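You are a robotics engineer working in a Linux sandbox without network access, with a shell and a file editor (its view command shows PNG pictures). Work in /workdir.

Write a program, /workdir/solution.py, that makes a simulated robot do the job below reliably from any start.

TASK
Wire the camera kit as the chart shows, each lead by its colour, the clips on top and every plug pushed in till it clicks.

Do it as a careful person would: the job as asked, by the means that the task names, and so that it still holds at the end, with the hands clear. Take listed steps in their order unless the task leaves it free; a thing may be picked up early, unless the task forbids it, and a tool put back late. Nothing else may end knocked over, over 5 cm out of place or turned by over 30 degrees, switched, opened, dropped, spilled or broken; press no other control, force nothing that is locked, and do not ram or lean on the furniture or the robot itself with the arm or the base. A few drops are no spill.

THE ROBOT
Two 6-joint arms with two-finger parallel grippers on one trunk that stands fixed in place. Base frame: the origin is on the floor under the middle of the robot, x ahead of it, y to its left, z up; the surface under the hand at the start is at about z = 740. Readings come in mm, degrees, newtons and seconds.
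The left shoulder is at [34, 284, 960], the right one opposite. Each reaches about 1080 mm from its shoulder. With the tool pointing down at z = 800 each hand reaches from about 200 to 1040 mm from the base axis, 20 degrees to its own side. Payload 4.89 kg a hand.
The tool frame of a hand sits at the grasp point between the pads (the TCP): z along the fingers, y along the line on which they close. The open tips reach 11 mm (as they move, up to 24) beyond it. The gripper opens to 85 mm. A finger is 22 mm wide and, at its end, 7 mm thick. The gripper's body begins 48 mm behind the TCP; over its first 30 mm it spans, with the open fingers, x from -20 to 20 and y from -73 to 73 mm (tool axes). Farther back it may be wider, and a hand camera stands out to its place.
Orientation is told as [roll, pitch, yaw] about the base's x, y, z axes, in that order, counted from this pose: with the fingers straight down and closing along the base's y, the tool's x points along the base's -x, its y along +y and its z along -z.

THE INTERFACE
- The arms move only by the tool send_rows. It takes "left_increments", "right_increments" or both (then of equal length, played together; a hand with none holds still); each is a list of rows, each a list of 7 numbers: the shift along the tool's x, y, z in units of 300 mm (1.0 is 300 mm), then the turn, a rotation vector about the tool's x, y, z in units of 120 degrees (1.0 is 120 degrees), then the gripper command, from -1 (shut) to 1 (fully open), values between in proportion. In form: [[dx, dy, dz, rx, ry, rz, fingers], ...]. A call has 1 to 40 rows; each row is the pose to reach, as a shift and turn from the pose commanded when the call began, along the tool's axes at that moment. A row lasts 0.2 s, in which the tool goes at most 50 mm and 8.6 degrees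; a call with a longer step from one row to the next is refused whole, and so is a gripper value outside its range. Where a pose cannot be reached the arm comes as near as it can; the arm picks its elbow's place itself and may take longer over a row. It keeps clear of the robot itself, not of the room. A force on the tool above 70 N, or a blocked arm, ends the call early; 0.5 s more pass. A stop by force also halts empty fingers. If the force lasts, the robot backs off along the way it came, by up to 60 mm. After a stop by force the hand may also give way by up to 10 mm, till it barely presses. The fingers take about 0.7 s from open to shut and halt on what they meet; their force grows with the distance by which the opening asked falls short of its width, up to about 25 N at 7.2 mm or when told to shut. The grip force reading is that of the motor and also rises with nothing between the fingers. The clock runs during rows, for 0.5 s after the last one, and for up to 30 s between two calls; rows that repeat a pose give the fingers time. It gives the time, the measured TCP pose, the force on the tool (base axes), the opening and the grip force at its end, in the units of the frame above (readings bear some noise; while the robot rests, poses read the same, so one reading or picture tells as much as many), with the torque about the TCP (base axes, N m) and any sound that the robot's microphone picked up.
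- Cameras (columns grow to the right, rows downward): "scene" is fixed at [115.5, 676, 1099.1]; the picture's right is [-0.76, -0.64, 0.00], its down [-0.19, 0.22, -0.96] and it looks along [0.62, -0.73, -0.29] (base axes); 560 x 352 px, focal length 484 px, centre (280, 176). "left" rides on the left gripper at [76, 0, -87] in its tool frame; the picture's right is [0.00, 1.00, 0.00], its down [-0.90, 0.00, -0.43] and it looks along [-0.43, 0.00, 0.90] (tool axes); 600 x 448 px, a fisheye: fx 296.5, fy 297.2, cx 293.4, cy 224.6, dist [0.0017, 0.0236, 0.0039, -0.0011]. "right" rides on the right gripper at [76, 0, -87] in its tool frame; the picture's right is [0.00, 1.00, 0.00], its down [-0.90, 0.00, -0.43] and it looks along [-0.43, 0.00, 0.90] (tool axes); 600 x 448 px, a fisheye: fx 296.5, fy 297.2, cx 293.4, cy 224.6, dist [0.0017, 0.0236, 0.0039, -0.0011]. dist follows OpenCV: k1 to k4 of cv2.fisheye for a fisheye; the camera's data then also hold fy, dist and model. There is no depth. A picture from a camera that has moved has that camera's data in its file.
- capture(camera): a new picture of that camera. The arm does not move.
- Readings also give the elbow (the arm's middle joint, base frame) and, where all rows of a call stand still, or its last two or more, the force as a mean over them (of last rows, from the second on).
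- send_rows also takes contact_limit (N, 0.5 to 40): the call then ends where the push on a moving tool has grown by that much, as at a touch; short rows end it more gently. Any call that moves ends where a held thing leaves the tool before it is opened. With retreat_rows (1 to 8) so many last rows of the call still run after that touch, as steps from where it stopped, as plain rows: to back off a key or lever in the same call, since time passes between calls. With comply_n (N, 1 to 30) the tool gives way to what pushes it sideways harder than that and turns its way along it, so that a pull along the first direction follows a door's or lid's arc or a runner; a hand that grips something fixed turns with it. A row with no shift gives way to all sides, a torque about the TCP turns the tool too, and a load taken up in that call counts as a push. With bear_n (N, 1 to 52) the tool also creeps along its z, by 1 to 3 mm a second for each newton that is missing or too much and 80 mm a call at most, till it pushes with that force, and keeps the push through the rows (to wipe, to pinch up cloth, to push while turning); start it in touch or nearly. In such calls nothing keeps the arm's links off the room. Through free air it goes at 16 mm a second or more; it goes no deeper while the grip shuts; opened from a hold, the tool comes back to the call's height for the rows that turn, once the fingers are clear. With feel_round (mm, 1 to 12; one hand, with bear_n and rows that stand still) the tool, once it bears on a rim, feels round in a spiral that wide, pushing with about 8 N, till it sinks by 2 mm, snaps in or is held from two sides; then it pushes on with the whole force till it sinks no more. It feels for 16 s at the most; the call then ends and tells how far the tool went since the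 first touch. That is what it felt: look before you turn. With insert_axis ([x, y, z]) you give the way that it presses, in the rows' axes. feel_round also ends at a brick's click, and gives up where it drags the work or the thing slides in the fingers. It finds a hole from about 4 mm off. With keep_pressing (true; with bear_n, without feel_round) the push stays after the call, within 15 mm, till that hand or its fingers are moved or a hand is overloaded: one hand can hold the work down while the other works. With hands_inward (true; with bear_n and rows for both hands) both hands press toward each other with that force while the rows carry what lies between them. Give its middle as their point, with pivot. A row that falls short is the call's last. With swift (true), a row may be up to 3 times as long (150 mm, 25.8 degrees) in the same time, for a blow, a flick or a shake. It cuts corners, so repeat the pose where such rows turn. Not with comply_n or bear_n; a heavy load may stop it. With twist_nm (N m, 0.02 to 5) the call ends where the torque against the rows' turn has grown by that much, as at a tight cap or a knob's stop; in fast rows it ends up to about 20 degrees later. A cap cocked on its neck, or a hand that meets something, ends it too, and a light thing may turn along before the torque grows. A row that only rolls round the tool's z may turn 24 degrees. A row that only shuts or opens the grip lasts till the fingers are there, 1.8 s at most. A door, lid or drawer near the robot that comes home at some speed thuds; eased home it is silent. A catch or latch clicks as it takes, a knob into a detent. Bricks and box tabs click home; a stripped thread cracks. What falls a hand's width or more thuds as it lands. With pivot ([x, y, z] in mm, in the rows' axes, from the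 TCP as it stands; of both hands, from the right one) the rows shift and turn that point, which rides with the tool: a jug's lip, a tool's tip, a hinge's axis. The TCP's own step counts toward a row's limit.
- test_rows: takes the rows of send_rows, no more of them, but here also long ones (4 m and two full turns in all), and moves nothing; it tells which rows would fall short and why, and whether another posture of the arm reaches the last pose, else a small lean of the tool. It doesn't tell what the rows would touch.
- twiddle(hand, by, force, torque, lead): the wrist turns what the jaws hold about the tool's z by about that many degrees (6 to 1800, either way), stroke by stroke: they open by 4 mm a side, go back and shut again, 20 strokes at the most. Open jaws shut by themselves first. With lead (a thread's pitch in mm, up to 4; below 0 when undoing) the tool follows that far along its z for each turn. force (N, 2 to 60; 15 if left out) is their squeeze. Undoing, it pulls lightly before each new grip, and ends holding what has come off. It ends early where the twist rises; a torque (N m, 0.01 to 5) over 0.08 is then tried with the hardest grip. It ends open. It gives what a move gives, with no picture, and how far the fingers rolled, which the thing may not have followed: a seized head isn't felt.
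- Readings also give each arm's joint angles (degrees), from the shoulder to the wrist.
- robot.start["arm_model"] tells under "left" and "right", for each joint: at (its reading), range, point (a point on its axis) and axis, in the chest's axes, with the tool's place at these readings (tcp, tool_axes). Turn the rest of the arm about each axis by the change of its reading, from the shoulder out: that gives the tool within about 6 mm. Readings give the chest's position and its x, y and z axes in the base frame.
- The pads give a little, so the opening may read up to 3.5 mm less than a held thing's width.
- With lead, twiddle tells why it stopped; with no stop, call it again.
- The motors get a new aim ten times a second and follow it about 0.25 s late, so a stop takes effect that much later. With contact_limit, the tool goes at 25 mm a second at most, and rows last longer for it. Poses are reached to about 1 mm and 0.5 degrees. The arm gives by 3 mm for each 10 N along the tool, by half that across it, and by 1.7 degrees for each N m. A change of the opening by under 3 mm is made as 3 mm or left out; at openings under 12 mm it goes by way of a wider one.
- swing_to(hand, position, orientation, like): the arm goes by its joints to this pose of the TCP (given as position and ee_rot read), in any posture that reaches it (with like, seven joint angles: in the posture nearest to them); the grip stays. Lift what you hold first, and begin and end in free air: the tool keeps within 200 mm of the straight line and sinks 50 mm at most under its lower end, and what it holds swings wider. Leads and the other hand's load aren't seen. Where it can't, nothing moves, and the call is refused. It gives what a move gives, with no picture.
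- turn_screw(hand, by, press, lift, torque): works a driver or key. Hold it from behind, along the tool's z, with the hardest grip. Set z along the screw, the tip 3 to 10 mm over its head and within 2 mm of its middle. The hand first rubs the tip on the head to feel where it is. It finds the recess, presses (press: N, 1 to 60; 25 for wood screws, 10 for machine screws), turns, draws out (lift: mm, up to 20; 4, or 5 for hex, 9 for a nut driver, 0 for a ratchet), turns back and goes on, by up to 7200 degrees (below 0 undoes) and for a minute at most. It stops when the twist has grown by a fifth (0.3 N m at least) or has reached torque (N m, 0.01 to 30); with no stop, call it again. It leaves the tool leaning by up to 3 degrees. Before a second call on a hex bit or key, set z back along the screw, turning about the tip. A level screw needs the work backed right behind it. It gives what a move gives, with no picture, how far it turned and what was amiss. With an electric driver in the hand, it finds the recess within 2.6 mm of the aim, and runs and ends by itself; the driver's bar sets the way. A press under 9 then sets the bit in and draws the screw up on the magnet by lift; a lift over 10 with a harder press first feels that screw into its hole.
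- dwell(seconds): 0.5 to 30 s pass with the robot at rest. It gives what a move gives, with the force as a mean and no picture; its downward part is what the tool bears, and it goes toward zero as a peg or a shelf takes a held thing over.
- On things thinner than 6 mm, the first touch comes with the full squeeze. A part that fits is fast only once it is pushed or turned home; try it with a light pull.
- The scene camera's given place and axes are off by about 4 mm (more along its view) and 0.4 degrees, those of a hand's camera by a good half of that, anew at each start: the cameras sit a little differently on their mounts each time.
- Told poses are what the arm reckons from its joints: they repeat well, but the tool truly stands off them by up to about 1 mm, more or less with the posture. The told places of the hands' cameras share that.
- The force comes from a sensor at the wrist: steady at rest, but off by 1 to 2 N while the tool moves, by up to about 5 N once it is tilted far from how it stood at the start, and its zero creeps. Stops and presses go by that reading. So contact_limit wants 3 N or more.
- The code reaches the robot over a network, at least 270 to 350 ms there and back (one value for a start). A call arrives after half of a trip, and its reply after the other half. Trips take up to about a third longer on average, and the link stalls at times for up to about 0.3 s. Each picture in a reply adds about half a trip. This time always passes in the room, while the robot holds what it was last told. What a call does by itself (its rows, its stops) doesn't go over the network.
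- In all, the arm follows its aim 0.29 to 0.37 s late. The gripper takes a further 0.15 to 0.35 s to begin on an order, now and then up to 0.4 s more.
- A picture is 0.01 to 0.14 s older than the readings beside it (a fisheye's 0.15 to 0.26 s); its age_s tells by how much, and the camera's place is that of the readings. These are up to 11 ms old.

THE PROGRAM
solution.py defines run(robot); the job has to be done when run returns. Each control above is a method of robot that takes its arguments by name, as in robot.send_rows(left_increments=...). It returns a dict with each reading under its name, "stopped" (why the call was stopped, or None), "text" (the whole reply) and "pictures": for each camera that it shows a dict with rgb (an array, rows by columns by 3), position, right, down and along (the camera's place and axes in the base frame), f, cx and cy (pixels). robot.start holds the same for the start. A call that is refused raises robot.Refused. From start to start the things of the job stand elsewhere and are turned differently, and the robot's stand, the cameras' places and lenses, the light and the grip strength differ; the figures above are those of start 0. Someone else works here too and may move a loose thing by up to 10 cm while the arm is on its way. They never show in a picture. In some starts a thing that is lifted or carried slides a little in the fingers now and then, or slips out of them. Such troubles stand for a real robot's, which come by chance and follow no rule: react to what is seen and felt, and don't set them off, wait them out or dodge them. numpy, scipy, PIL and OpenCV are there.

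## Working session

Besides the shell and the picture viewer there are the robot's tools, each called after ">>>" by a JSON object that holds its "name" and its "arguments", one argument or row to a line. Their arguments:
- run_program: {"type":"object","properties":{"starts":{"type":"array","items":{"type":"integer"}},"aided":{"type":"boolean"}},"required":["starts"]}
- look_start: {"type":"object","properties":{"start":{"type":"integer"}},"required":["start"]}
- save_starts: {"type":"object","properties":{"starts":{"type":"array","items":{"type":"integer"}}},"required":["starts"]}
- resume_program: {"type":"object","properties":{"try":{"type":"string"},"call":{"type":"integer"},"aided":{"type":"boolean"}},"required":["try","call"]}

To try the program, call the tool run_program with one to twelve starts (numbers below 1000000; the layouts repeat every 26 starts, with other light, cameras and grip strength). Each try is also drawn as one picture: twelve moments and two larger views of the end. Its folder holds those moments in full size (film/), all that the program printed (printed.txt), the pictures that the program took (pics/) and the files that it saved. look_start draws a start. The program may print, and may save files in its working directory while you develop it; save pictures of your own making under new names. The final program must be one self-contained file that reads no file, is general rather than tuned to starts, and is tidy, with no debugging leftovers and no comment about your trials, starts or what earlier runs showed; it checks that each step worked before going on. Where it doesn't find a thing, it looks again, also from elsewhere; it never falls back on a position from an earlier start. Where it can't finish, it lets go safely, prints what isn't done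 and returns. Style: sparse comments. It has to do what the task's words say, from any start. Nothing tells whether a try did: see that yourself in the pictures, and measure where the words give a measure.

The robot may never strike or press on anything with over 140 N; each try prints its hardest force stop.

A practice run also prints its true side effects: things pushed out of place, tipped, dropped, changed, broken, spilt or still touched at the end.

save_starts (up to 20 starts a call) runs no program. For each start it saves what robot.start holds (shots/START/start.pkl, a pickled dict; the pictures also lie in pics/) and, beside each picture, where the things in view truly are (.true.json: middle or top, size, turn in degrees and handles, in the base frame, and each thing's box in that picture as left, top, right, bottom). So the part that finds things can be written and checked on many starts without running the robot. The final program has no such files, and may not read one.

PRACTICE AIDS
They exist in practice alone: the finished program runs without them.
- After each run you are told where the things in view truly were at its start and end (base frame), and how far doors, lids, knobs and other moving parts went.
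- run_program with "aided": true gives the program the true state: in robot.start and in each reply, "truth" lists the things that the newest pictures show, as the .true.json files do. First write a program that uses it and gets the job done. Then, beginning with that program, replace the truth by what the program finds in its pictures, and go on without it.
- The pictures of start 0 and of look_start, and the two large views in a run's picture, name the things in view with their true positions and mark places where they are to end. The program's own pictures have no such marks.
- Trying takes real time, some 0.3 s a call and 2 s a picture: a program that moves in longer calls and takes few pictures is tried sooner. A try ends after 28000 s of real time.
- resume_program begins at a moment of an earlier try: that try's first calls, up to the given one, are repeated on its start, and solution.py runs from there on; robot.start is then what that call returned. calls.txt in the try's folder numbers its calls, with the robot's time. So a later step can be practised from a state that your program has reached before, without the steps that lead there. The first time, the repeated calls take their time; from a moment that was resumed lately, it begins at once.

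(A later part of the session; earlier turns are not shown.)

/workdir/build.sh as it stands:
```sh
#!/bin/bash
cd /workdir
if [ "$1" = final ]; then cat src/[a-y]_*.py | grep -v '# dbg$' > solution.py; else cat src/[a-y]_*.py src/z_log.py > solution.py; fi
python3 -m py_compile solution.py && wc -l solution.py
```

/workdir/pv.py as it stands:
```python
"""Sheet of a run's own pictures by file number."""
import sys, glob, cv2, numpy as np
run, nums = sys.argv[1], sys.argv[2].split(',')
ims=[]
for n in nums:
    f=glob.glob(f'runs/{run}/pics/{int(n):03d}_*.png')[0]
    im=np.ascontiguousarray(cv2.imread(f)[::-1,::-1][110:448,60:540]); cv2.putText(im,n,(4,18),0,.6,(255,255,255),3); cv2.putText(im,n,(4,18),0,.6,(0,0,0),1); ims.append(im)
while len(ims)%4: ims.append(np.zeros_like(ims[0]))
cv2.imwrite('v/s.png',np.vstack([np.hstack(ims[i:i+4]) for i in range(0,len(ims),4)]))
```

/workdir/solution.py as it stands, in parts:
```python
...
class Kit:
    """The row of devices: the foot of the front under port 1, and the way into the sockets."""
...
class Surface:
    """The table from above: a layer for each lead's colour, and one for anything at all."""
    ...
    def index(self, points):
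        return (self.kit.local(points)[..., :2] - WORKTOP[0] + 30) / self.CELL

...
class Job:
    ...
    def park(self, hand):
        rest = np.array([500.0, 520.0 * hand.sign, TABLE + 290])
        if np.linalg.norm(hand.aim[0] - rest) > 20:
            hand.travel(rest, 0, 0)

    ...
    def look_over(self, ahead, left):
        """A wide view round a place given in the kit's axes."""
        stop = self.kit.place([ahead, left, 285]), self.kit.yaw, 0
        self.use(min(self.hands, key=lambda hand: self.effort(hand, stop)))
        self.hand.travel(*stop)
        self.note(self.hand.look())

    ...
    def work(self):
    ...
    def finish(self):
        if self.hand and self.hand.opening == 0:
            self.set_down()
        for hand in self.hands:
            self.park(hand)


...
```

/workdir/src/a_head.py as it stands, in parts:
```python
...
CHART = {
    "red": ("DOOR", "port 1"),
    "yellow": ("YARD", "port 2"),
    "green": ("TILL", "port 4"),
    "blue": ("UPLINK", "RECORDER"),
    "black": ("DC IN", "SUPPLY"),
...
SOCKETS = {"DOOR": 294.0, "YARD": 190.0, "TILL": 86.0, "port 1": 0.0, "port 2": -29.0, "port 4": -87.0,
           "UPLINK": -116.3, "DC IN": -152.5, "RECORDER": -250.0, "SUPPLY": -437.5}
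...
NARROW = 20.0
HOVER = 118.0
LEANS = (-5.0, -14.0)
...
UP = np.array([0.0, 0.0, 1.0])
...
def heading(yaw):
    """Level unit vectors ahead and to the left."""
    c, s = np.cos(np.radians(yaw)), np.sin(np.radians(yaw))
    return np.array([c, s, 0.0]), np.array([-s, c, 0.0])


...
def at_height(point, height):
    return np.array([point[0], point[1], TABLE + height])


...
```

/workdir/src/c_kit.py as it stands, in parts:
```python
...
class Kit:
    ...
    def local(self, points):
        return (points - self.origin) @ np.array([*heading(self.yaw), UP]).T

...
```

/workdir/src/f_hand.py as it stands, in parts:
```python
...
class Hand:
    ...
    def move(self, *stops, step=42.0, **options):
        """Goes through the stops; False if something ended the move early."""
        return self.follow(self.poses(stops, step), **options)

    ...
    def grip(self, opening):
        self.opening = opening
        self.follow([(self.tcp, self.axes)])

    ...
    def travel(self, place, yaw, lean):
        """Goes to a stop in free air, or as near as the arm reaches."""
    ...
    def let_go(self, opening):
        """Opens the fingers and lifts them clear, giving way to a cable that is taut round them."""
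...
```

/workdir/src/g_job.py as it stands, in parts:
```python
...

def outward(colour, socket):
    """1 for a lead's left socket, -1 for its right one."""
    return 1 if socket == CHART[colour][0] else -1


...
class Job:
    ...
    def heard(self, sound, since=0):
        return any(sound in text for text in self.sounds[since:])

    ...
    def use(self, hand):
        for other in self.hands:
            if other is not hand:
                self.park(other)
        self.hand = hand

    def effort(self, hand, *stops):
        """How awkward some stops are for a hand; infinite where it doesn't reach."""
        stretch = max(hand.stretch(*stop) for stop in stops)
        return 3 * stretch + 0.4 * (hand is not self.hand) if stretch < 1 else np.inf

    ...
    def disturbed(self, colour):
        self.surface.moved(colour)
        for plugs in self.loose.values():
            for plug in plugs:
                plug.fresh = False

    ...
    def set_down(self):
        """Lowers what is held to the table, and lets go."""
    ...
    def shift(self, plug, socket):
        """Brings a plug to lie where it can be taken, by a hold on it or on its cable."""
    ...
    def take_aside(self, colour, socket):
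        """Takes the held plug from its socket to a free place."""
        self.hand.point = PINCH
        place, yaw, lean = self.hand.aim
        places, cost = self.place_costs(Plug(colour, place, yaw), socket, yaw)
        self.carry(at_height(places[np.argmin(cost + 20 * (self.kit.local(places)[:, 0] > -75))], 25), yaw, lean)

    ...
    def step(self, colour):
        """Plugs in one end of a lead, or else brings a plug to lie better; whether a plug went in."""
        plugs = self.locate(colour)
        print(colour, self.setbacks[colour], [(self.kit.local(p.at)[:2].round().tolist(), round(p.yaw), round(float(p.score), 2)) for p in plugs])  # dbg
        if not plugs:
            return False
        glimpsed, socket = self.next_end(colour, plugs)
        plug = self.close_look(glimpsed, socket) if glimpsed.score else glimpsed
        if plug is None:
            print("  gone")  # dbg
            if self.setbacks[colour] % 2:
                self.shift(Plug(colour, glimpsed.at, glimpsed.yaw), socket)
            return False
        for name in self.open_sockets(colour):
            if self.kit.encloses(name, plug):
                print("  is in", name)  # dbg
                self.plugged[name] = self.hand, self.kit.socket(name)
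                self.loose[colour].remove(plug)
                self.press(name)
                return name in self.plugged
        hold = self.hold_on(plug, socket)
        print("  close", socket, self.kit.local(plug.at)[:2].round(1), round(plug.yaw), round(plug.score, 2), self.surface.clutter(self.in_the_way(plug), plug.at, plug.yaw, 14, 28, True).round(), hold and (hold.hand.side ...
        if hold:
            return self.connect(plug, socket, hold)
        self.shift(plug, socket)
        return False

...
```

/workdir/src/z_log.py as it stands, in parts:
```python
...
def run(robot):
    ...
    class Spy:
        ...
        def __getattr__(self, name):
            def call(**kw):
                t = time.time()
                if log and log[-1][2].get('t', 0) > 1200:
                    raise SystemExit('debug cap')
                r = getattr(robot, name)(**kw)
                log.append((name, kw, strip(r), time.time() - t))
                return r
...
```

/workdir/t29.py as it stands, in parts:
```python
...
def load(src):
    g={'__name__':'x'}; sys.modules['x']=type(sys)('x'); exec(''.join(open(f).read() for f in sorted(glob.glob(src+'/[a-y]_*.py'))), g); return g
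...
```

View /workdir/v/s.png

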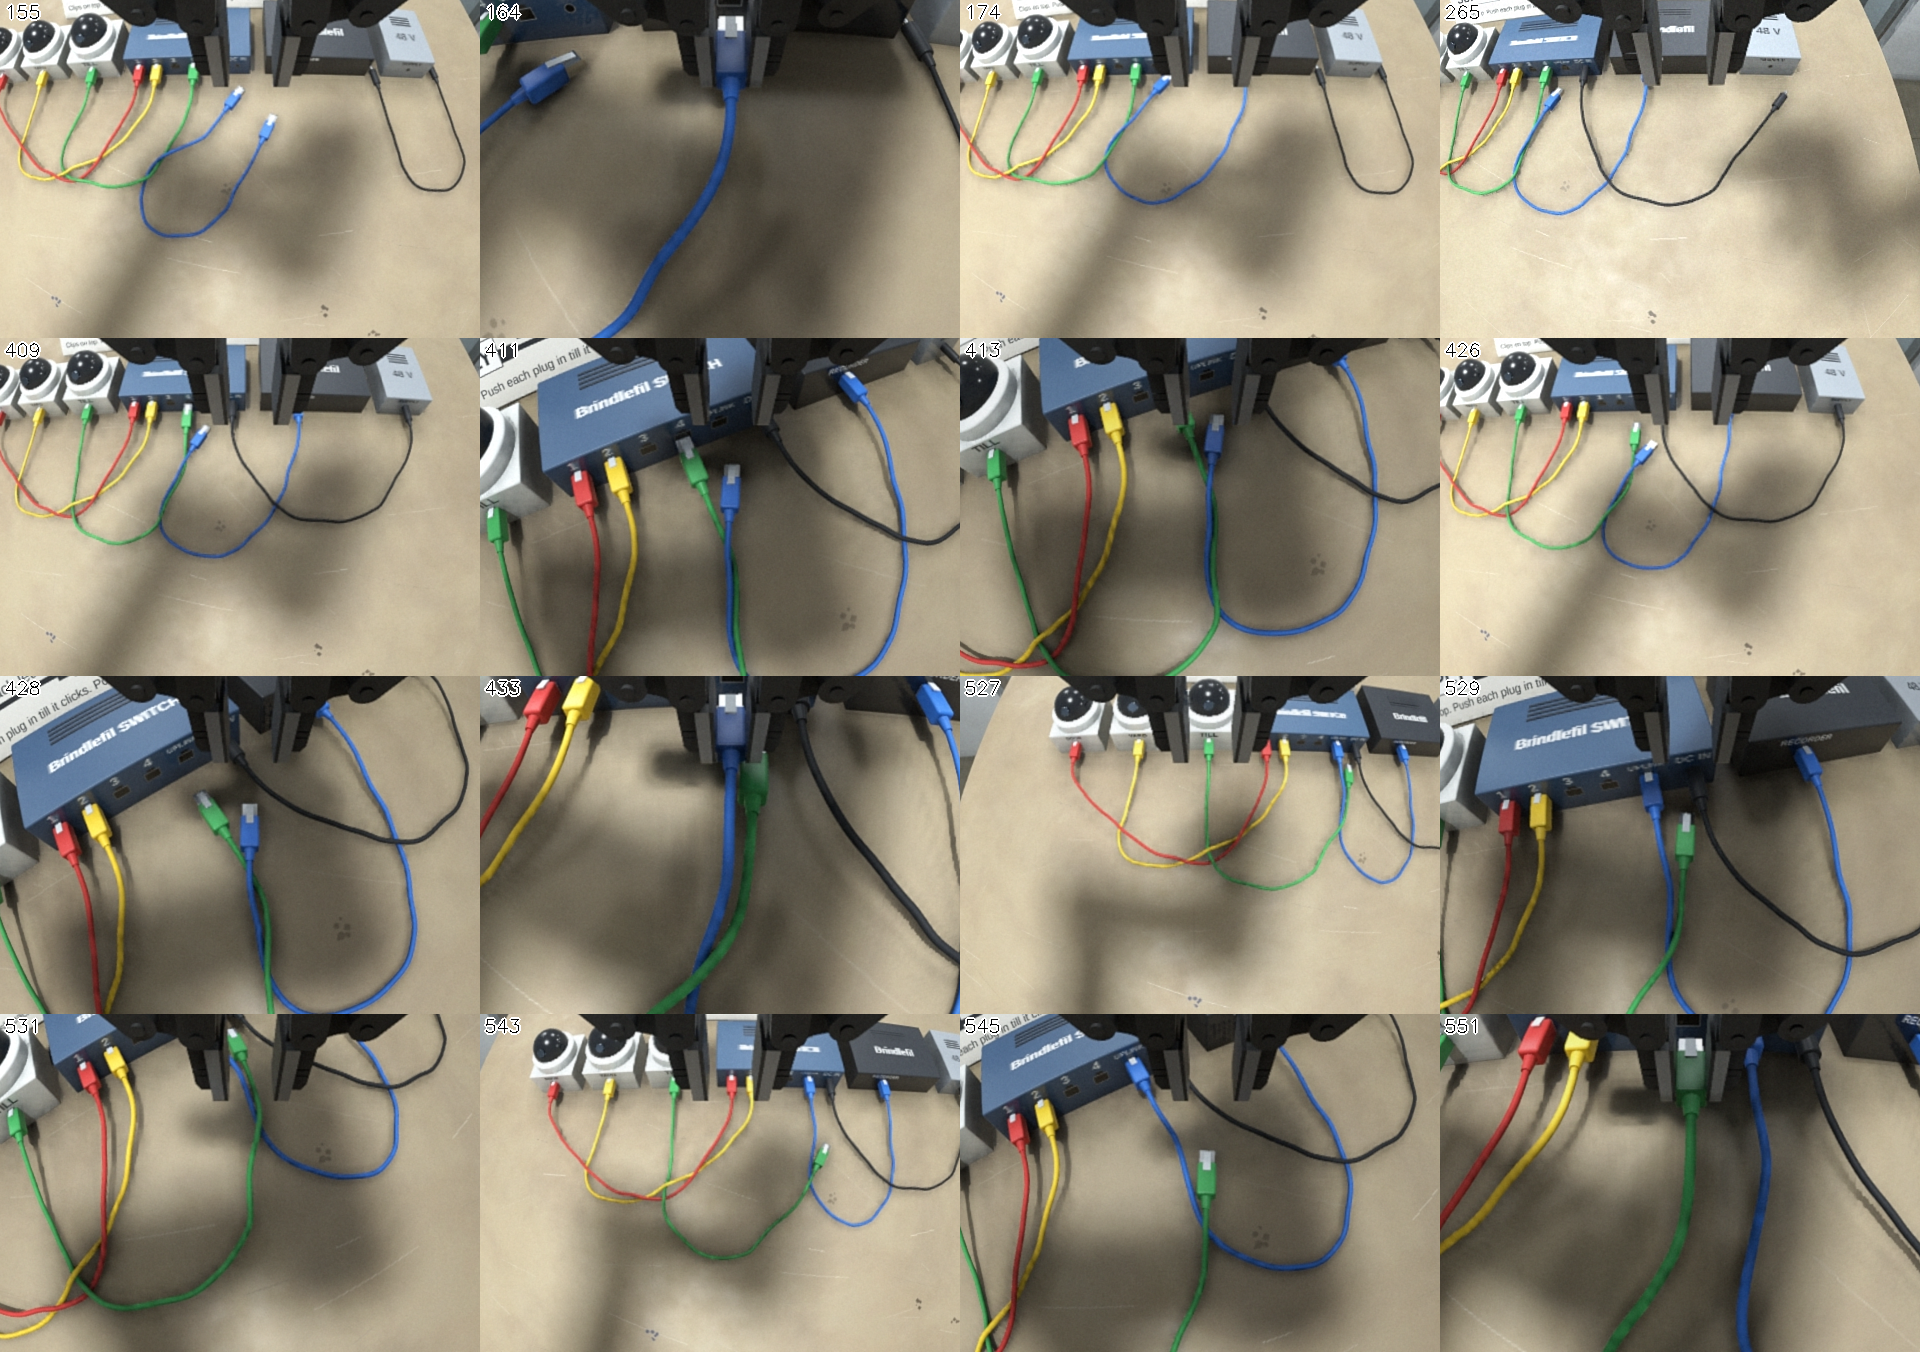

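```bash
cd /workdir && python pv.py 045_start353 208,210,212,226,282,284,286,299,301,303,316,318,320,409,411,413 && sed -n '/def sees_plug/,/def finish/p' src/g_job.py && cat t32.py | head -40; grep -h "^\[[0-9]*\] press" runs/03[458]*/say.txt | head -12
```

```text
    def sees_plug(self, socket):
        """Whether the hand, right above a socket, sees the lead's boot there."""
        view = self.hand.look()
        view.classify(self.kit.hidden(self.plugged))
        colour = next(colour for colour, sockets in CHART.items() if socket in sockets)
        boot = self.plugged[socket][1] + lattice(np.arange(-42, -27, 2), np.arange(-6, 7)) @ np.array(heading(self.kit.yaw))
        print("  sees", view.sample(view.unmasked[colour], boot + 3 * UP).max(1).mean())  # dbg
        return view.sample(view.unmasked[colour], boot + 3 * UP).max(1).mean() > 0.75

    def press(self, socket):
        """Takes a seated plug once more and pushes it home; the socket counts as open again if there is none."""
        (hand, mouth), yaw = self.plugged[socket], self.kit.yaw
        ahead, left = heading(yaw)
        lean = min(LEANS, key=lambda lean: self.effort(hand, (mouth - 15 * ahead, yaw, lean)) - lean)
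        self.use(hand)
        hand.travel(at_height(mouth - 25 * ahead, HOVER - 25), yaw, lean)
        tight = any(0 < abs(SOCKETS[socket] - other) < 32 for other in SOCKETS.values())
        hand.opening = NARROW if tight else 30.0
        for before, sideways in ((25, 0), (19, 3), (19, -3)):
            place = mouth - before * ahead + 2.5 * tight * UP
            hand.move((place + sideways * left + 20 * UP, yaw, lean), step=12)
            hand.move((place + sideways * left, yaw, lean), step=4, contact_limit=4)
            if hand.position[2] < place[2] + 3.5:
                if sideways:
                    hand.shift(-sideways * left)
                hand.grip(0.0)
                there = hand.width > 11
                if there:
                    hand.shift(16 * ahead, step=2, contact_limit=22)
                    self.ease()
                break
        else:
            hand.move((mouth - 25 * ahead + 30 * UP, yaw, lean), step=12)
            there = self.sees_plug(socket)
        print("press", socket, hand.width, self.kit.local(hand.position - mouth + self.kit.origin).round(1), there, self.sounds)  # dbg
        hand.let_go(NARROW)
        if not there:
            del self.plugged[socket]

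    def check(self):
        """Pushes every plug home again, since a tug on a lead draws its plugs out without a sound."""
        self.sounds.clear()
        for socket in sorted(self.plugged, key=lambda name: (self.plugged[name][0] is not self.hand, SOCKETS[name])):
            self.press(socket)

    def work(self):
        if not self.survey():
            print("the devices weren't found")
            return
        for _ in range(60):
            if len(self.plugged) < len(SOCKETS) and not self.heard("pop"):
                self.lead = self.next_lead()
                done = self.step(self.lead)
                self.setbacks[self.lead] = 0 if done else self.setbacks[self.lead] + 1
            else:
                self.check()
                if len(self.plugged) == len(SOCKETS) and not self.heard("pop"):
                    return

    def finish(self):
"""Offline: which past slides would count as barred."""
import re
from t31 import *
job=job_at('037_start197',[77,79,82],['TILL','port 4','YARD'])
start=at_height([663.1+45*np.cos(np.radians(24.5)),197.7+45*np.sin(np.radians(24.5))],6); slide=-45*heading(24.5)[0]
print('197', job.surface.plug_on_the_way(job.surface.obstacles(all_but('yellow')),start,slide))
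for d in sorted(glob.glob('runs/03[458]_*')):
    t=open(d+'/say.txt').read()
    ms=list(re.finditer(r'\[(\d+)\]   pull plan (\w+) \[\s*(\S+)\s+(\S+)\] (\S+) .*back (\S+)',t))
    if not ms: continue
    st,log=pickle.load(open(d+'/log.pkl','rb'))
    files=[int(f.split('/')[-1][:3]) for f in sorted(glob.glob(d+'/pics/*.png')) if '/000_' not in f]
    calls=[i+1 for i,x in enumerate(log) if x[0]=='capture']
    out=[]
    for m in ms:
        c=int(m[1]); back=float(m[6])
        if back<=0: continue
        nums=[f for f,k in zip(files,calls) if k<=c+3][-3:]
        job=job_at(d[5:],nums,[]); yaw=float(m[5])
        start=job.kit.place([float(m[3]),float(m[4]),6]); slide=-min(45,2*back)*heading(yaw)[0]
        out.append((c,m[2],back,bool(job.surface.plug_on_the_way(job.surface.obstacles(all_but(m[2])),start,slide))))
    print(d[5:],out,flush=True)
[216] press SUPPLY 12.8 [-24.6   0.   -0.4] True []
[224] press RECORDER 14.1 [-24.8   0.1   0.2] True []
[232] press DC IN 12.8 [-24.3   0.   -0.2] True []
[240] press UPLINK 14.1 [-24.6   0.5   3.2] True []
[249] press port 4 14.1 [-24.1  -0.8   3.2] True []
[257] press port 2 14.1 [-24.6  -0.1   2.1] True []
[265] press port 1 14.1 [-24.1  -0.5   2.4] True []
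[273] press TILL 14.1 [-24.6   0.    0.1] True []
[281] press YARD 14.1 [-24.7  -0.3   0.1] True []
[289] press DOOR 14.1 [-24.7  -0.1  -0. ] True []
[204] press SUPPLY 12.8 [-18.6   0.3  -0.5] True []
[212] press RECORDER 13.9 [-24.5   0.2  -0.7] True []
```

View /workdir/v/s.png

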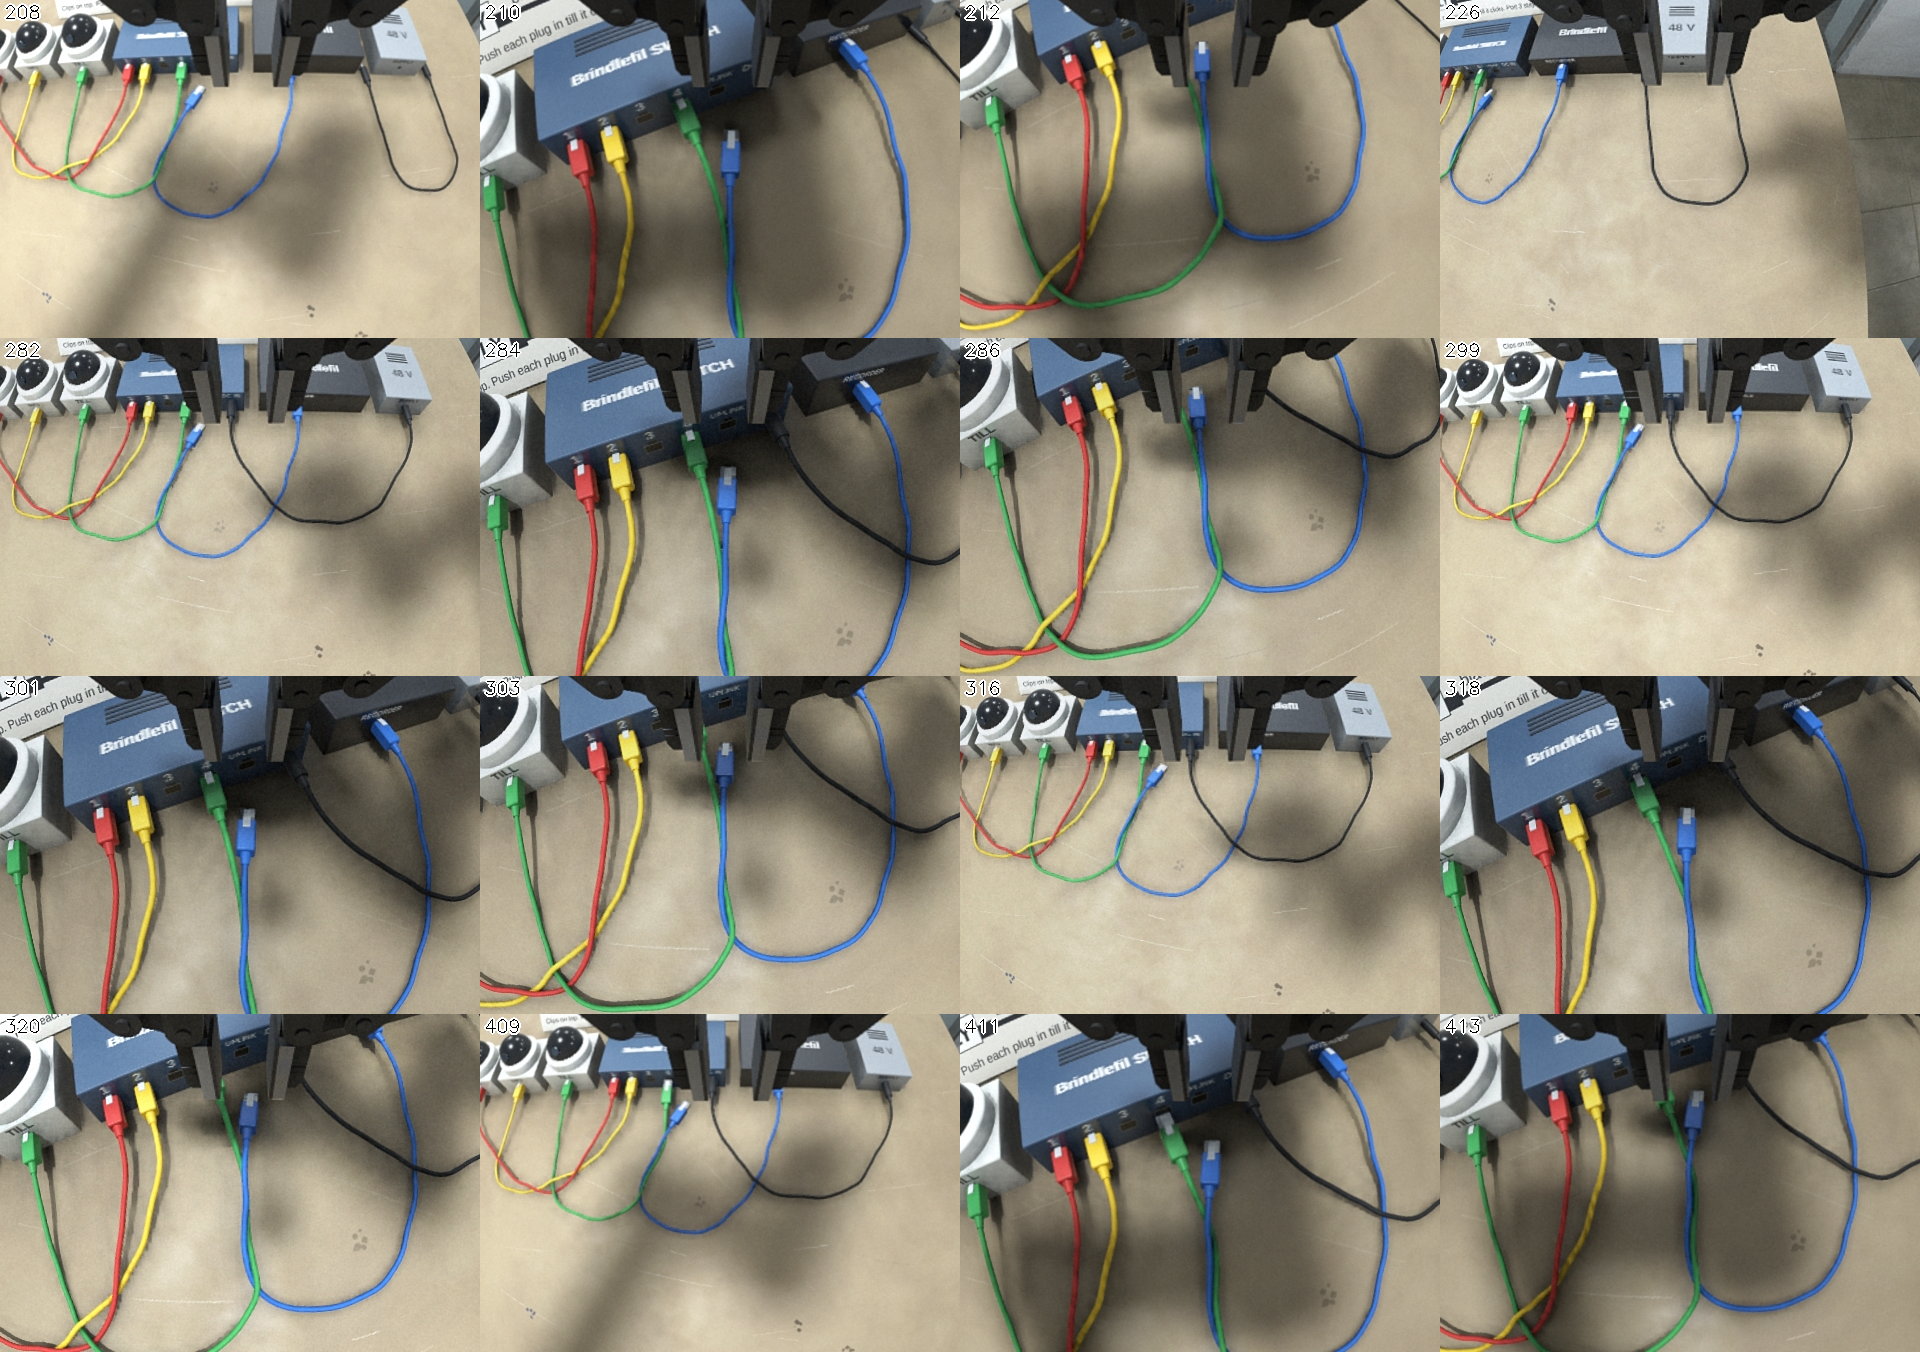

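>>> {"name": "save_starts", "arguments": {
  "starts": [353]
}}

```text
shots/353: start.pkl, pics/000_scene.true.json, pics/000_right.true.json, pics/000_left.true.json
```

```bash
cd /workdir && rm -rf old/src_v13 && cp -r src old/src_v13 && python - <<'E'
p='src/g_job.py'
s=open(p).read()
def rep(a,b):
    global s
    assert s.count(a)==1,a
    s=s.replace(a,b)
rep('''def outward(colour, socket):''','''def lead_of(socket):
    return next(colour for colour, sockets in CHART.items() if socket in sockets)


def outward(colour, socket):''')
rep('''        colour = next(colour for colour, sockets in CHART.items() if socket in sockets)
        boot =''','''        colour = lead_of(socket)
        boot =''')
rep('''    def press(self, socket):
        """Takes a seated plug once more and pushes it home; the socket counts as open again if there is none."""
        (hand, mouth), yaw = self.plugged[socket], self.kit.yaw
        ahead, left = heading(yaw)
        lean = min(LEANS, key=lambda lean: self.effort(hand, (mouth - 15 * ahead, yaw, lean)) - lean)
        self.use(hand)
        hand.travel(at_height(mouth - 25 * ahead, HOVER - 25), yaw, lean)
''','''    def return_to(self, socket):
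        """Brings the hand that did a socket above it: that hand, the mouth, and the hand's yaw and lean."""
        (hand, mouth), yaw = self.plugged[socket], self.kit.yaw
        ahead = heading(yaw)[0]
        lean = min(LEANS, key=lambda lean: self.effort(hand, (mouth - 15 * ahead, yaw, lean)) - lean)
        self.use(hand)
        hand.travel(at_height(mouth - 25 * ahead, HOVER - 25), yaw, lean)
        return hand, mouth, yaw, lean

    def feel_behind(self, socket):
        """Shuts the fingers where a seated plug's boot is; a plug that hangs before its socket is caught so, and laid down."""
        hand, mouth, yaw, lean = self.return_to(socket)
        colour, ahead = lead_of(socket), heading(yaw)[0]
        place = mouth - 43 * ahead + 1.5 * UP
        hand.move((place + 20 * UP, yaw, lean), step=12)
        if hand.move((place, yaw, lean), step=4, contact_limit=4):
            hand.grip(0.0)
        print("feel", socket, hand.opening, hand.width, hand.force, self.kit.local(hand.position - mouth + self.kit.origin).round(1), self.sounds)  # dbg
        if hand.opening or hand.width < 11.8:
            hand.let_go(NARROW)
            return
        del self.plugged[socket]
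        hand.shift(-12 * ahead, step=4)
        self.take_aside(colour, socket)
        self.set_down()
        self.disturbed(colour)

    def press(self, socket):
        """Takes a seated plug once more and pushes it home; the socket counts as open again if there is none."""
        hand, mouth, yaw, lean = self.return_to(socket)
        ahead, left = heading(yaw)
''')
rep('''        self.sounds.clear()
        for socket in sorted(self.plugged, key=lambda name: (self.plugged[name][0] is not self.hand, SOCKETS[name])):
            self.press(socket)
''','''        tests = [self.feel_behind, self.press] if self.heard("pop") else [self.press]
        self.sounds.clear()
        for test in tests:
            for socket in sorted(self.plugged, key=lambda name: (self.plugged[name][0] is not self.hand, SOCKETS[name])):
                test(socket)
''')
open(p,'w').write(s)
E
./build.sh; grep -rh -i "pop" runs/0[23]*/say.txt | cut -c1-200 | head
```

```text
1569 solution.py
```

```bash
cd /workdir && python - <<'E'
import pickle,zlib,base64
st=pickle.load(open('shots/353/start.pkl','rb'))
st=dict(st); st['pictures']={k:v for k,v in st['pictures'].items() if k!='scene'}
print([k for k in st])
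def plain(x):
    import numpy as np
    if isinstance(x,np.ndarray): return ('ARR',x.tobytes(),str(x.dtype),x.shape)
    if isinstance(x,dict): return {k:plain(v) for k,v in x.items()}
    return x
blob=base64.b64encode(zlib.compress(pickle.dumps(plain(st),protocol=4),9)).decode()
src=open('solution.py').read()
src+='''

def _unplain(x):
    if isinstance(x, tuple) and x and isinstance(x[0], str) and x[0] == "ARR":
        return np.frombuffer(x[1], x[2]).reshape(x[3]).copy()
    if isinstance(x, dict):
        return {k: _unplain(v) for k, v in x.items()}
    return x

def _run(robot):
    import pickle, zlib, base64
    first = _unplain(pickle.loads(zlib.decompress(base64.b64decode(BLOB))))
    class Proxy:
        start = first
        Refused = robot.Refused
        def __getattr__(self, name):
            return getattr(robot, name)
    job = Job(Proxy())
    now = robot.dwell(seconds=0.5)
    print("resumed", robot.start.get("heard"), robot.start.get("stopped"))
    for hand in job.hands:
        hand.reply = now
        hand.tcp, hand.axes = hand.measured
    job.park(job.hands[1])
    survey = job.survey
    def preset():
        ok = survey()
        ys = dict(zip(["DOOR", "YARD", "TILL", "port 1", "port 2", "port 4", "RECORDER", "DC IN", "SUPPLY"], [440, 335, 230, 145, 116, 58, -105, -8, -292]))
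        for name, y in ys.items():
            job.plugged[name] = job.hands[name in ("DC IN", "SUPPLY")], np.array([830.2, y, 766.0])
        job.loose = {c: [] for c in CHART}
        job.sounds.append("pop")
        print("kit", job.kit.origin, job.kit.yaw)
        return ok
    job.survey = preset
    job.work()
    job.finish()
    print("not done:", [name for name in SOCKETS if name not in job.plugged])

BLOB = "%s"
''' % blob
open('solution.py','w').write(src)
print(len(src))
E
python -m py_compile solution.py && echo ok
```

```text
['stopped', 'text', 't', 'left_position', 'left_ee_rot', 'left_force', 'left_wrist_torque', 'left_gripper_width', 'left_gripper_force', 'left_joint angles', 'left_elbow', 'right_position', 'right_ee_rot', 'right_force', 'right_wrist_torque', 'right_gripper_width', 'right_gripper_force', 'right_joint angles', 'right_elbow', 'chest position', 'chest axes', 'pictures', 'arm_model']
1583449
ok
```

>>> {"name": "resume_program", "arguments": {
  "try": "045_start353",
  "call": 289
}}

```text
start 353: the program crashed; ended at 671 s after 11 calls; force stops 0; side effects: none; picture: runs/047_start353/film.png
truly, at the start (base frame, mm): red lead middle [534.0, 100.0, 744.0]; red plug middle [624.0, 220.0, 747.0], turned -57.0 degrees; red plug middle [668.0, 105.0, 747.0], turned -60.0 degrees; yellow lead middle [577.0, 261.0, 743.0]; yellow plug middle [662.0, 367.0, 746.0], turned -70.0 degrees; yellow plug middle [728.0, 254.0, 746.0], turned -66.0 degrees; green lead middle [598.0, 110.0, 745.0]; green plug middle [742.0, 132.0, 746.0], turned -102.0 degrees; green plug middle [701.0, 18.0, 747.0], turned -106.0 degrees; blue lead middle [654.0, 66.0, 743.0]; blue plug middle [798.0, 61.0, 746.0], turned -119.0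 degrees; blue plug middle [734.0, -51.0, 746.0], turned -114.0 degrees; black lead middle [708.0, -314.0, 743.0]; black plug middle [825.0, -234.0, 746.0], turned -83.0 degrees; black plug middle [841.0, -361.0, 746.0], turned -83.0 degrees
truly, at the end (base frame, mm): red lead middle [711.0, 281.0, 754.0]; red plug middle [818.0, 440.0, 766.0], turned -90.0 degrees; red plug middle [819.0, 145.0, 766.0], turned -90.0 degrees; yellow lead middle [706.0, 253.0, 751.0]; yellow plug middle [819.0, 335.0, 766.0], turned -90.0 degrees; yellow plug middle [818.0, 116.0, 766.0], turned -91.0 degrees; green lead middle [690.0, 155.0, 749.0]; green plug middle [818.0, 230.0, 766.0], turned -90.0 degrees; green plug middle [806.0, 59.0, 760.0], turned -92.0 degrees; blue lead middle [681.0, -2.0, 747.0]; blue plug middle [778.0, 40.0, 747.0], turned -120.0 degrees; blue plug middle [819.0, -105.0, 766.0], turned -90.0 degrees; black lead middle [707.0, -148.0, 751.0]; black plug middle [817.0, -8.0, 766.0], turned -90.0 degrees; black plug middle [817.0, -292.0, 766.0], turned -90.0 degrees
real 27 in calls 26 pictures 6 12
Traceback (most recent call last):
  File "solution.py", line 1564, in run
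    _run(Spy())
    ~~~~^^^^^^^
  File "solution.py", line 1605, in _run
    job.work()
    ~~~~~~~~^^
  File "solution.py", line 1502, in work
    if not self.survey():
           ~~~~~~~~~~~^^
  File "solution.py", line 1602, in preset
    print("kit", job.kit.origin, job.kit.yaw)
                 ^^^^^^^^^^^^^^
AttributeError: 'NoneType' object has no attribute 'origin'
```

```bash
cd /workdir && python - <<'E'
s=open('solution.py').read()
a='        ok = survey()\n'
assert s.count(a)==1
s=s.replace(a,'        ok = True\n        job.kit = Kit(np.array([830.2, 145.0, 740.0]), 0.0)\n        job.surface = Surface(job.kit)\n')
a='        job.loose = {c: [] for c in CHART}\n        job.sounds.append("pop")\n'
assert s.count(a)==1
s=s.replace(a,'        job.look_over(-250, 120)\n        job.look_over(-250, -260)\n        job.sounds.append("pop")\n')
s=s.replace("get('t', 0) > 1200","get('t', 0) > 1500")
open('solution.py','w').write(s)
E
python -m py_compile solution.py
```

```text
(no output)
```

>>> {"name": "resume_program", "arguments": {
  "try": "045_start353",
  "call": 289
}}

```text
start 353: the program ran to its end; ended at 1173 s after 277 calls; force stops 0; side effects: none; picture: runs/048_start353/film.png
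truly, at the start (base frame, mm): red lead middle [534.0, 100.0, 744.0]; red plug middle [624.0, 220.0, 747.0], turned -57.0 degrees; red plug middle [668.0, 105.0, 747.0], turned -60.0 degrees; yellow lead middle [577.0, 261.0, 743.0]; yellow plug middle [662.0, 367.0, 746.0], turned -70.0 degrees; yellow plug middle [728.0, 254.0, 746.0], turned -66.0 degrees; green lead middle [598.0, 110.0, 745.0]; green plug middle [742.0, 132.0, 746.0], turned -102.0 degrees; green plug middle [701.0, 18.0, 747.0], turned -106.0 degrees; blue lead middle [654.0, 66.0, 743.0]; blue plug middle [798.0, 61.0, 746.0], turned -119.0 degrees; blue plug middle [734.0, -51.0, 746.0], turned -114.0 degrees; black lead middle [708.0, -314.0, 743.0]; black plug middle [825.0, -234.0, 746.0], turned -83.0 degrees; black plug middle [841.0, -361.0, 746.0], turned -83.0 degrees
truly, at the end (base frame, mm): red lead middle [711.0, 282.0, 754.0]; red plug middle [819.0, 440.0, 766.0], turned -90.0 degrees; red plug middle [819.0, 145.0, 766.0], turned -90.0 degrees; yellow lead middle [706.0, 254.0, 751.0]; yellow plug middle [819.0, 335.0, 766.0], turned -90.0 degrees; yellow plug middle [818.0, 116.0, 766.0], turned -90.0 degrees; green lead middle [696.0, 157.0, 750.0]; green plug middle [819.0, 230.0, 766.0], turned -90.0 degrees; green plug middle [819.0, 58.0, 766.0], turned -90.0 degrees; blue lead middle [693.0, -26.0, 750.0]; blue plug middle [819.0, 27.0, 766.0], turned -90.0 degrees; blue plug middle [819.0, -105.0, 766.0], turned -90.0 degrees; black lead middle [707.0, -149.0, 751.0]; black plug middle [817.0, -8.0, 766.0], turned -90.0 degrees; black plug middle [817.0, -292.0, 766.0], turned -90.0 degrees
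not done: []
real 658 in calls 638 pictures 11 18
```

```bash
cd /workdir && ./build.sh final && cut -c1-190 runs/048_start353/say.txt; grep -c dbg solution.py; awk 'length>140' solution.py | wc -l; diff old/final_v13.py solution.py
```

```text
1505 solution.py
[1] resumed None None
[7] kit [830.2 145.  740. ] 0.0
[11] feel SUPPLY 0.0 7.2 [0.2 0.1 0.6] [-43.7  -0.    1.4] []
[18] feel DC IN 0.0 7.2 [0.1 0.1 0.3] [-43.1   0.4   1.6] []
[26] feel RECORDER 0.0 6.8 [-0.3  0.7  1. ] [-43.3  -0.1   1.5] []
[33] feel port 4 0.0 0.0 [-0.3  0.2  0. ] [-42.4   0.5   1.6] []
[40] feel port 2 0.0 7.2 [-0.3 -0.4  0.1] [-42.2  -0.    1.7] []
[47] feel port 1 0.0 6.8 [-0.9  0.6  0.9] [-43.4  -0.2   1.5] []
[54] feel TILL 0.0 6.8 [-0.5  0.9  0.6] [-43.2   0.4   1.7] []
[61] feel YARD 0.0 6.8 [-1.1 -0.3  0.5] [-43.3  -0.1   1.4] []
[68] feel DOOR 0.0 6.8 [-0.5 -0.4 -0.1] [-43.2   0.5   1.6] []
[76] press RECORDER 13.9 [-24.5  -0.1   0.6] True []
[83] press port 4 0.0 [-25.1   0.3   2.8] False []
[91] press port 2 13.9 [-25.    0.2   2.7] True []
[99] press port 1 13.9 [-24.7   0.2   2.6] True []
[107] press TILL 13.9 [-25.    0.2   0.4] True []
[115] press YARD 13.9 [-24.5   0.2  -0.1] True []
[123] press DOOR 13.9 [-25.1   0.2   0.3] True []
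[133] press SUPPLY 12.8 [-23.9   0.4   0.3] True []
[141] press DC IN 12.8 [-24.4   0.4   0.2] True []
[144] order ('blue', 'green') {'gre>blu': 0.2} E {'gre>blu': 1.3}
[146] blue 0 [([-62.0, -97.0], -24, 0.85)]
[148]   close UPLINK [-58.  -99.5] -27 0.88 [ 25. 137.] ('right', 6, True, -5.0)
[151]   take 5.1 13.9
[153]   nose moved [-0.4 -0.1  0.2] dip 1.4 match 0.87 socket [-2.4 -1.4  0. ] 1.0 blue True 13.9
[155]   in 0 1.1 5.1 [-7.8 -0.6 -0.2] []
[156]   home 0 [8.9 0.3 0.1] [-2.4 -0.3 -0.2] []
[158]   home -3.5 [13.8  0.2  0.4] [-22.7  -2.3  -1.5] ['snap']
[162] order ('green',) {} E {}
[165] green 0 [([-48.0, -98.0], 11, 0.88)]
[167]   close port 4 [-47.  -96.5] 11 0.87 [ 0. 73.] None
[167]   pull plan green [-166.  -73.] -33 [-24.  24.] back 90.0 turn 0 raised False clutter 4 cost 2.53 116
[169]   cable [-166.  -73.] -33 0.98 4
[173]   take -0.2 3.1
[173]   slide 45 barred False
[179] order ('green',) {} E {}
[181] green 1 [([-86.0, -123.0], -23, 0.78)]
[183]   close port 4 [ -86.7 -122.4] -25 0.9 [  4. 144.] ('left', 0, True, -5.0)
[186]   take 5.7 13.9
[188]   nose moved [-3.1  0.   1.2] dip 4.8 match 0.81 socket [-1.3  0.6  0. ] 0.99 green True 13.9
[190]   in 0 1.1 7.0 [-4.4 -1.1 -1.7] []
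[191]   home 0 [14.  -0.3 -0.4] [-20.4   1.    2.1] ['snap']
[200] press RECORDER 13.9 [-24.9   0.1   0.5] True []
[208] press port 4 13.9 [-24.3  -0.1   2.4] True []
[216] press port 2 13.9 [-24.    0.3   3. ] True []
[224] press port 1 13.9 [-25.3   0.3   2.6] True []
[232] press TILL 13.9 [-24.9  -0.1   0.2] True []
[240] press YARD 13.9 [-25.1   0.1   0.1] True []
[248] press DOOR 13.9 [-25.    0.2   0.1] True []
[257] press SUPPLY 12.8 [-24.5   0.4   0.5] True []
[265] press DC IN 12.8 [-24.2   0.2  -0.1] True []
[273] press UPLINK 13.9 [-24.9   0.    2.6] True []
[277] not done: []
[277] real 658 in calls 638 pictures 11 18
0
0
860a861,864
> def lead_of(socket):
>     return next(colour for colour, sockets in CHART.items() if socket in sockets)
> 
> 
1407c1411
<         colour = next(colour for colour, sockets in CHART.items() if socket in sockets)
---
>         colour = lead_of(socket)
1411,1412c1415,1416
<     def press(self, socket):
<         """Takes a seated plug once more and pushes it home; the socket counts as open again if there is none."""
---
>     def return_to(self, socket):
>         """Brings the hand that did a socket above it: that hand, the mouth, and the hand's yaw and lean."""
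1414c1418
<         ahead, left = heading(yaw)
---
>         ahead = heading(yaw)[0]
1417a1422,1444
>         return hand, mouth, yaw, lean
> 
>     def feel_behind(self, socket):
>         """Shuts the fingers where a seated plug's boot is; a plug that hangs before its socket is caught so, and laid down."""
>         hand, mouth, yaw, lean = self.return_to(socket)
>         colour, ahead = lead_of(socket), heading(yaw)[0]
>         place = mouth - 43 * ahead + 1.5 * UP
>         hand.move((place + 20 * UP, yaw, lean), step=12)
>         if hand.move((place, yaw, lean), step=4, contact_limit=4):
>             hand.grip(0.0)
>         if hand.opening or hand.width < 11.8:
>             hand.let_go(NARROW)
>             return
>         del self.plugged[socket]
>         hand.shift(-12 * ahead, step=4)
>         self.take_aside(colour, socket)
>         self.set_down()
>         self.disturbed(colour)
> 
>     def press(self, socket):
>         """Takes a seated plug once more and pushes it home; the socket counts as open again if there is none."""
>         hand, mouth, yaw, lean = self.return_to(socket)
>         ahead, left = heading(yaw)
1441a1469
>         tests = [self.feel_behind, self.press] if self.heard("pop") else [self.press]
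1443,1444c1471,1473
<         for socket in sorted(self.plugged, key=lambda name: (self.plugged[name][0] is not self.hand, SOCKETS[name])):
<             self.press(socket)
---
>         for test in tests:
>             for socket in sorted(self.plugged, key=lambda name: (self.plugged[name][0] is not self.hand, SOCKETS[name])):
>                 test(socket)
```

```bash
cd /workdir && grep -c "is in" runs/0[23]*/say.txt | grep -v ":0"; python - <<'E'
p='src/g_job.py'
s=open(p).read()
def rep(a,b):
    global s
    assert s.count(a)==1,a
    s=s.replace(a,b)
i=s.index('    def feel_behind'); j=s.index('    def press(')
s=s[:i]+'''    def feel_boot(self, socket):
        """Feels for a seated plug's boot, since a plug that hangs before its socket bears a push too; without it the socket is open."""
        hand, mouth, yaw, lean = self.return_to(socket)
        place = mouth - 43 * heading(yaw)[0] + 1.5 * UP
        hand.move((place + 20 * UP, yaw, lean), step=12)
        if hand.move((place, yaw, lean), step=4, contact_limit=4):
            hand.grip(0.0)
            if not 5.5 < hand.width < 12.2:
                del self.plugged[socket]
        print("feel", socket, hand.opening, hand.width, hand.force, self.kit.local(hand.position - mouth + self.kit.origin).round(1), self.sounds)  # dbg
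        hand.let_go(NARROW)

'''+s[j:]
rep('''[self.feel_behind, self.press] if''','''[self.press, self.feel_boot] if''')
rep('''def lead_of(socket):
    return next(colour for colour, sockets in CHART.items() if socket in sockets)


''','')
rep('''        colour = lead_of(socket)
''','''        colour = next(colour for colour, sockets in CHART.items() if socket in sockets)
''')
rep('''                self.loose[colour].remove(plug)
                self.press(name)
                return name in self.plugged
''','''                self.press(name)
                if name in self.plugged:
                    self.feel_boot(name)
                if name in self.plugged:
                    self.loose[colour] = [other for other in self.loose[colour] if other is not plug]
                    return True
''')
open(p,'w').write(s)
E
sed -n '/    def step/,/    def sees_plug/p' src/g_job.py | cut -c1-150; ./build.sh && python - <<'E'
old=open('runs/048_start353/solution.py').read()
open('solution.py','a').write('\n\n'+old[old.index('def _unplain'):])
E
python -m py_compile solution.py
```

```text
runs/026_start49/say.txt:1
    def step(self, colour):
        """Plugs in one end of a lead, or else brings a plug to lie better; whether a plug went in."""
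        plugs = self.locate(colour)
        print(colour, self.setbacks[colour], [(self.kit.local(p.at)[:2].round().tolist(), round(p.yaw), round(float(p.score), 2)) for p in plugs])  # 
        if not plugs:
            return False
        glimpsed, socket = self.next_end(colour, plugs)
        plug = self.close_look(glimpsed, socket) if glimpsed.score else glimpsed
        if plug is None:
            print("  gone")  # dbg
            if self.setbacks[colour] % 2:
                self.shift(Plug(colour, glimpsed.at, glimpsed.yaw), socket)
            return False
        for name in self.open_sockets(colour):
            if self.kit.encloses(name, plug):
                print("  is in", name)  # dbg
                self.plugged[name] = self.hand, self.kit.socket(name)
                self.press(name)
                if name in self.plugged:
                    self.feel_boot(name)
                if name in self.plugged:
                    self.loose[colour] = [other for other in self.loose[colour] if other is not plug]
                    return True
        hold = self.hold_on(plug, socket)
        print("  close", socket, self.kit.local(plug.at)[:2].round(1), round(plug.yaw), round(plug.score, 2), self.surface.clutter(self.in_the_way(plu
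        if hold:
            return self.connect(plug, socket, hold)
        self.shift(plug, socket)
        return False

    # Checking

    def sees_plug(self, socket):
1562 solution.py
```

>>> {"name": "resume_program", "arguments": {
  "try": "045_start353",
  "call": 289
}}

```text
start 353: the program ran to its end; ended at 1201 s after 280 calls; force stops 0; side effects: none; picture: runs/049_start353/film.png
truly, at the start (base frame, mm): red lead middle [534.0, 100.0, 744.0]; red plug middle [624.0, 220.0, 747.0], turned -57.0 degrees; red plug middle [668.0, 105.0, 747.0], turned -60.0 degrees; yellow lead middle [577.0, 261.0, 743.0]; yellow plug middle [662.0, 367.0, 746.0], turned -70.0 degrees; yellow plug middle [728.0, 254.0, 746.0], turned -66.0 degrees; green lead middle [598.0, 110.0, 745.0]; green plug middle [742.0, 132.0, 746.0], turned -102.0 degrees; green plug middle [701.0, 18.0, 747.0], turned -106.0 degrees; blue lead middle [654.0, 66.0, 743.0]; blue plug middle [798.0, 61.0, 746.0], turned -119.0 degrees; blue plug middle [734.0, -51.0, 746.0], turned -114.0 degrees; black lead middle [708.0, -314.0, 743.0]; black plug middle [825.0, -234.0, 746.0], turned -83.0 degrees; black plug middle [841.0, -361.0, 746.0], turned -83.0 degrees
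truly, at the end (base frame, mm): red lead middle [711.0, 282.0, 754.0]; red plug middle [819.0, 440.0, 766.0], turned -90.0 degrees; red plug middle [819.0, 145.0, 766.0], turned -90.0 degrees; yellow lead middle [706.0, 254.0, 751.0]; yellow plug middle [819.0, 335.0, 766.0], turned -90.0 degrees; yellow plug middle [818.0, 116.0, 766.0], turned -90.0 degrees; green lead middle [674.0, 156.0, 751.0]; green plug middle [819.0, 230.0, 766.0], turned -90.0 degrees; green plug middle [773.0, 57.0, 747.0], turned -88.0 degrees; blue lead middle [666.0, -26.0, 747.0]; blue plug middle [756.0, 42.0, 748.0], turned -109.0 degrees; blue plug middle [818.0, -105.0, 766.0], turned -90.0 degrees; black lead middle [707.0, -150.0, 752.0]; black plug middle [817.0, -8.0, 766.0], turned -89.0 degrees; black plug middle [817.0, -292.0, 766.0], turned -90.0 degrees; wiring chart middle [1075.0, 145.0, 873.0], turned -91.0 degrees
not done: debug cap
real 941 in calls 887 pictures 27 51
```

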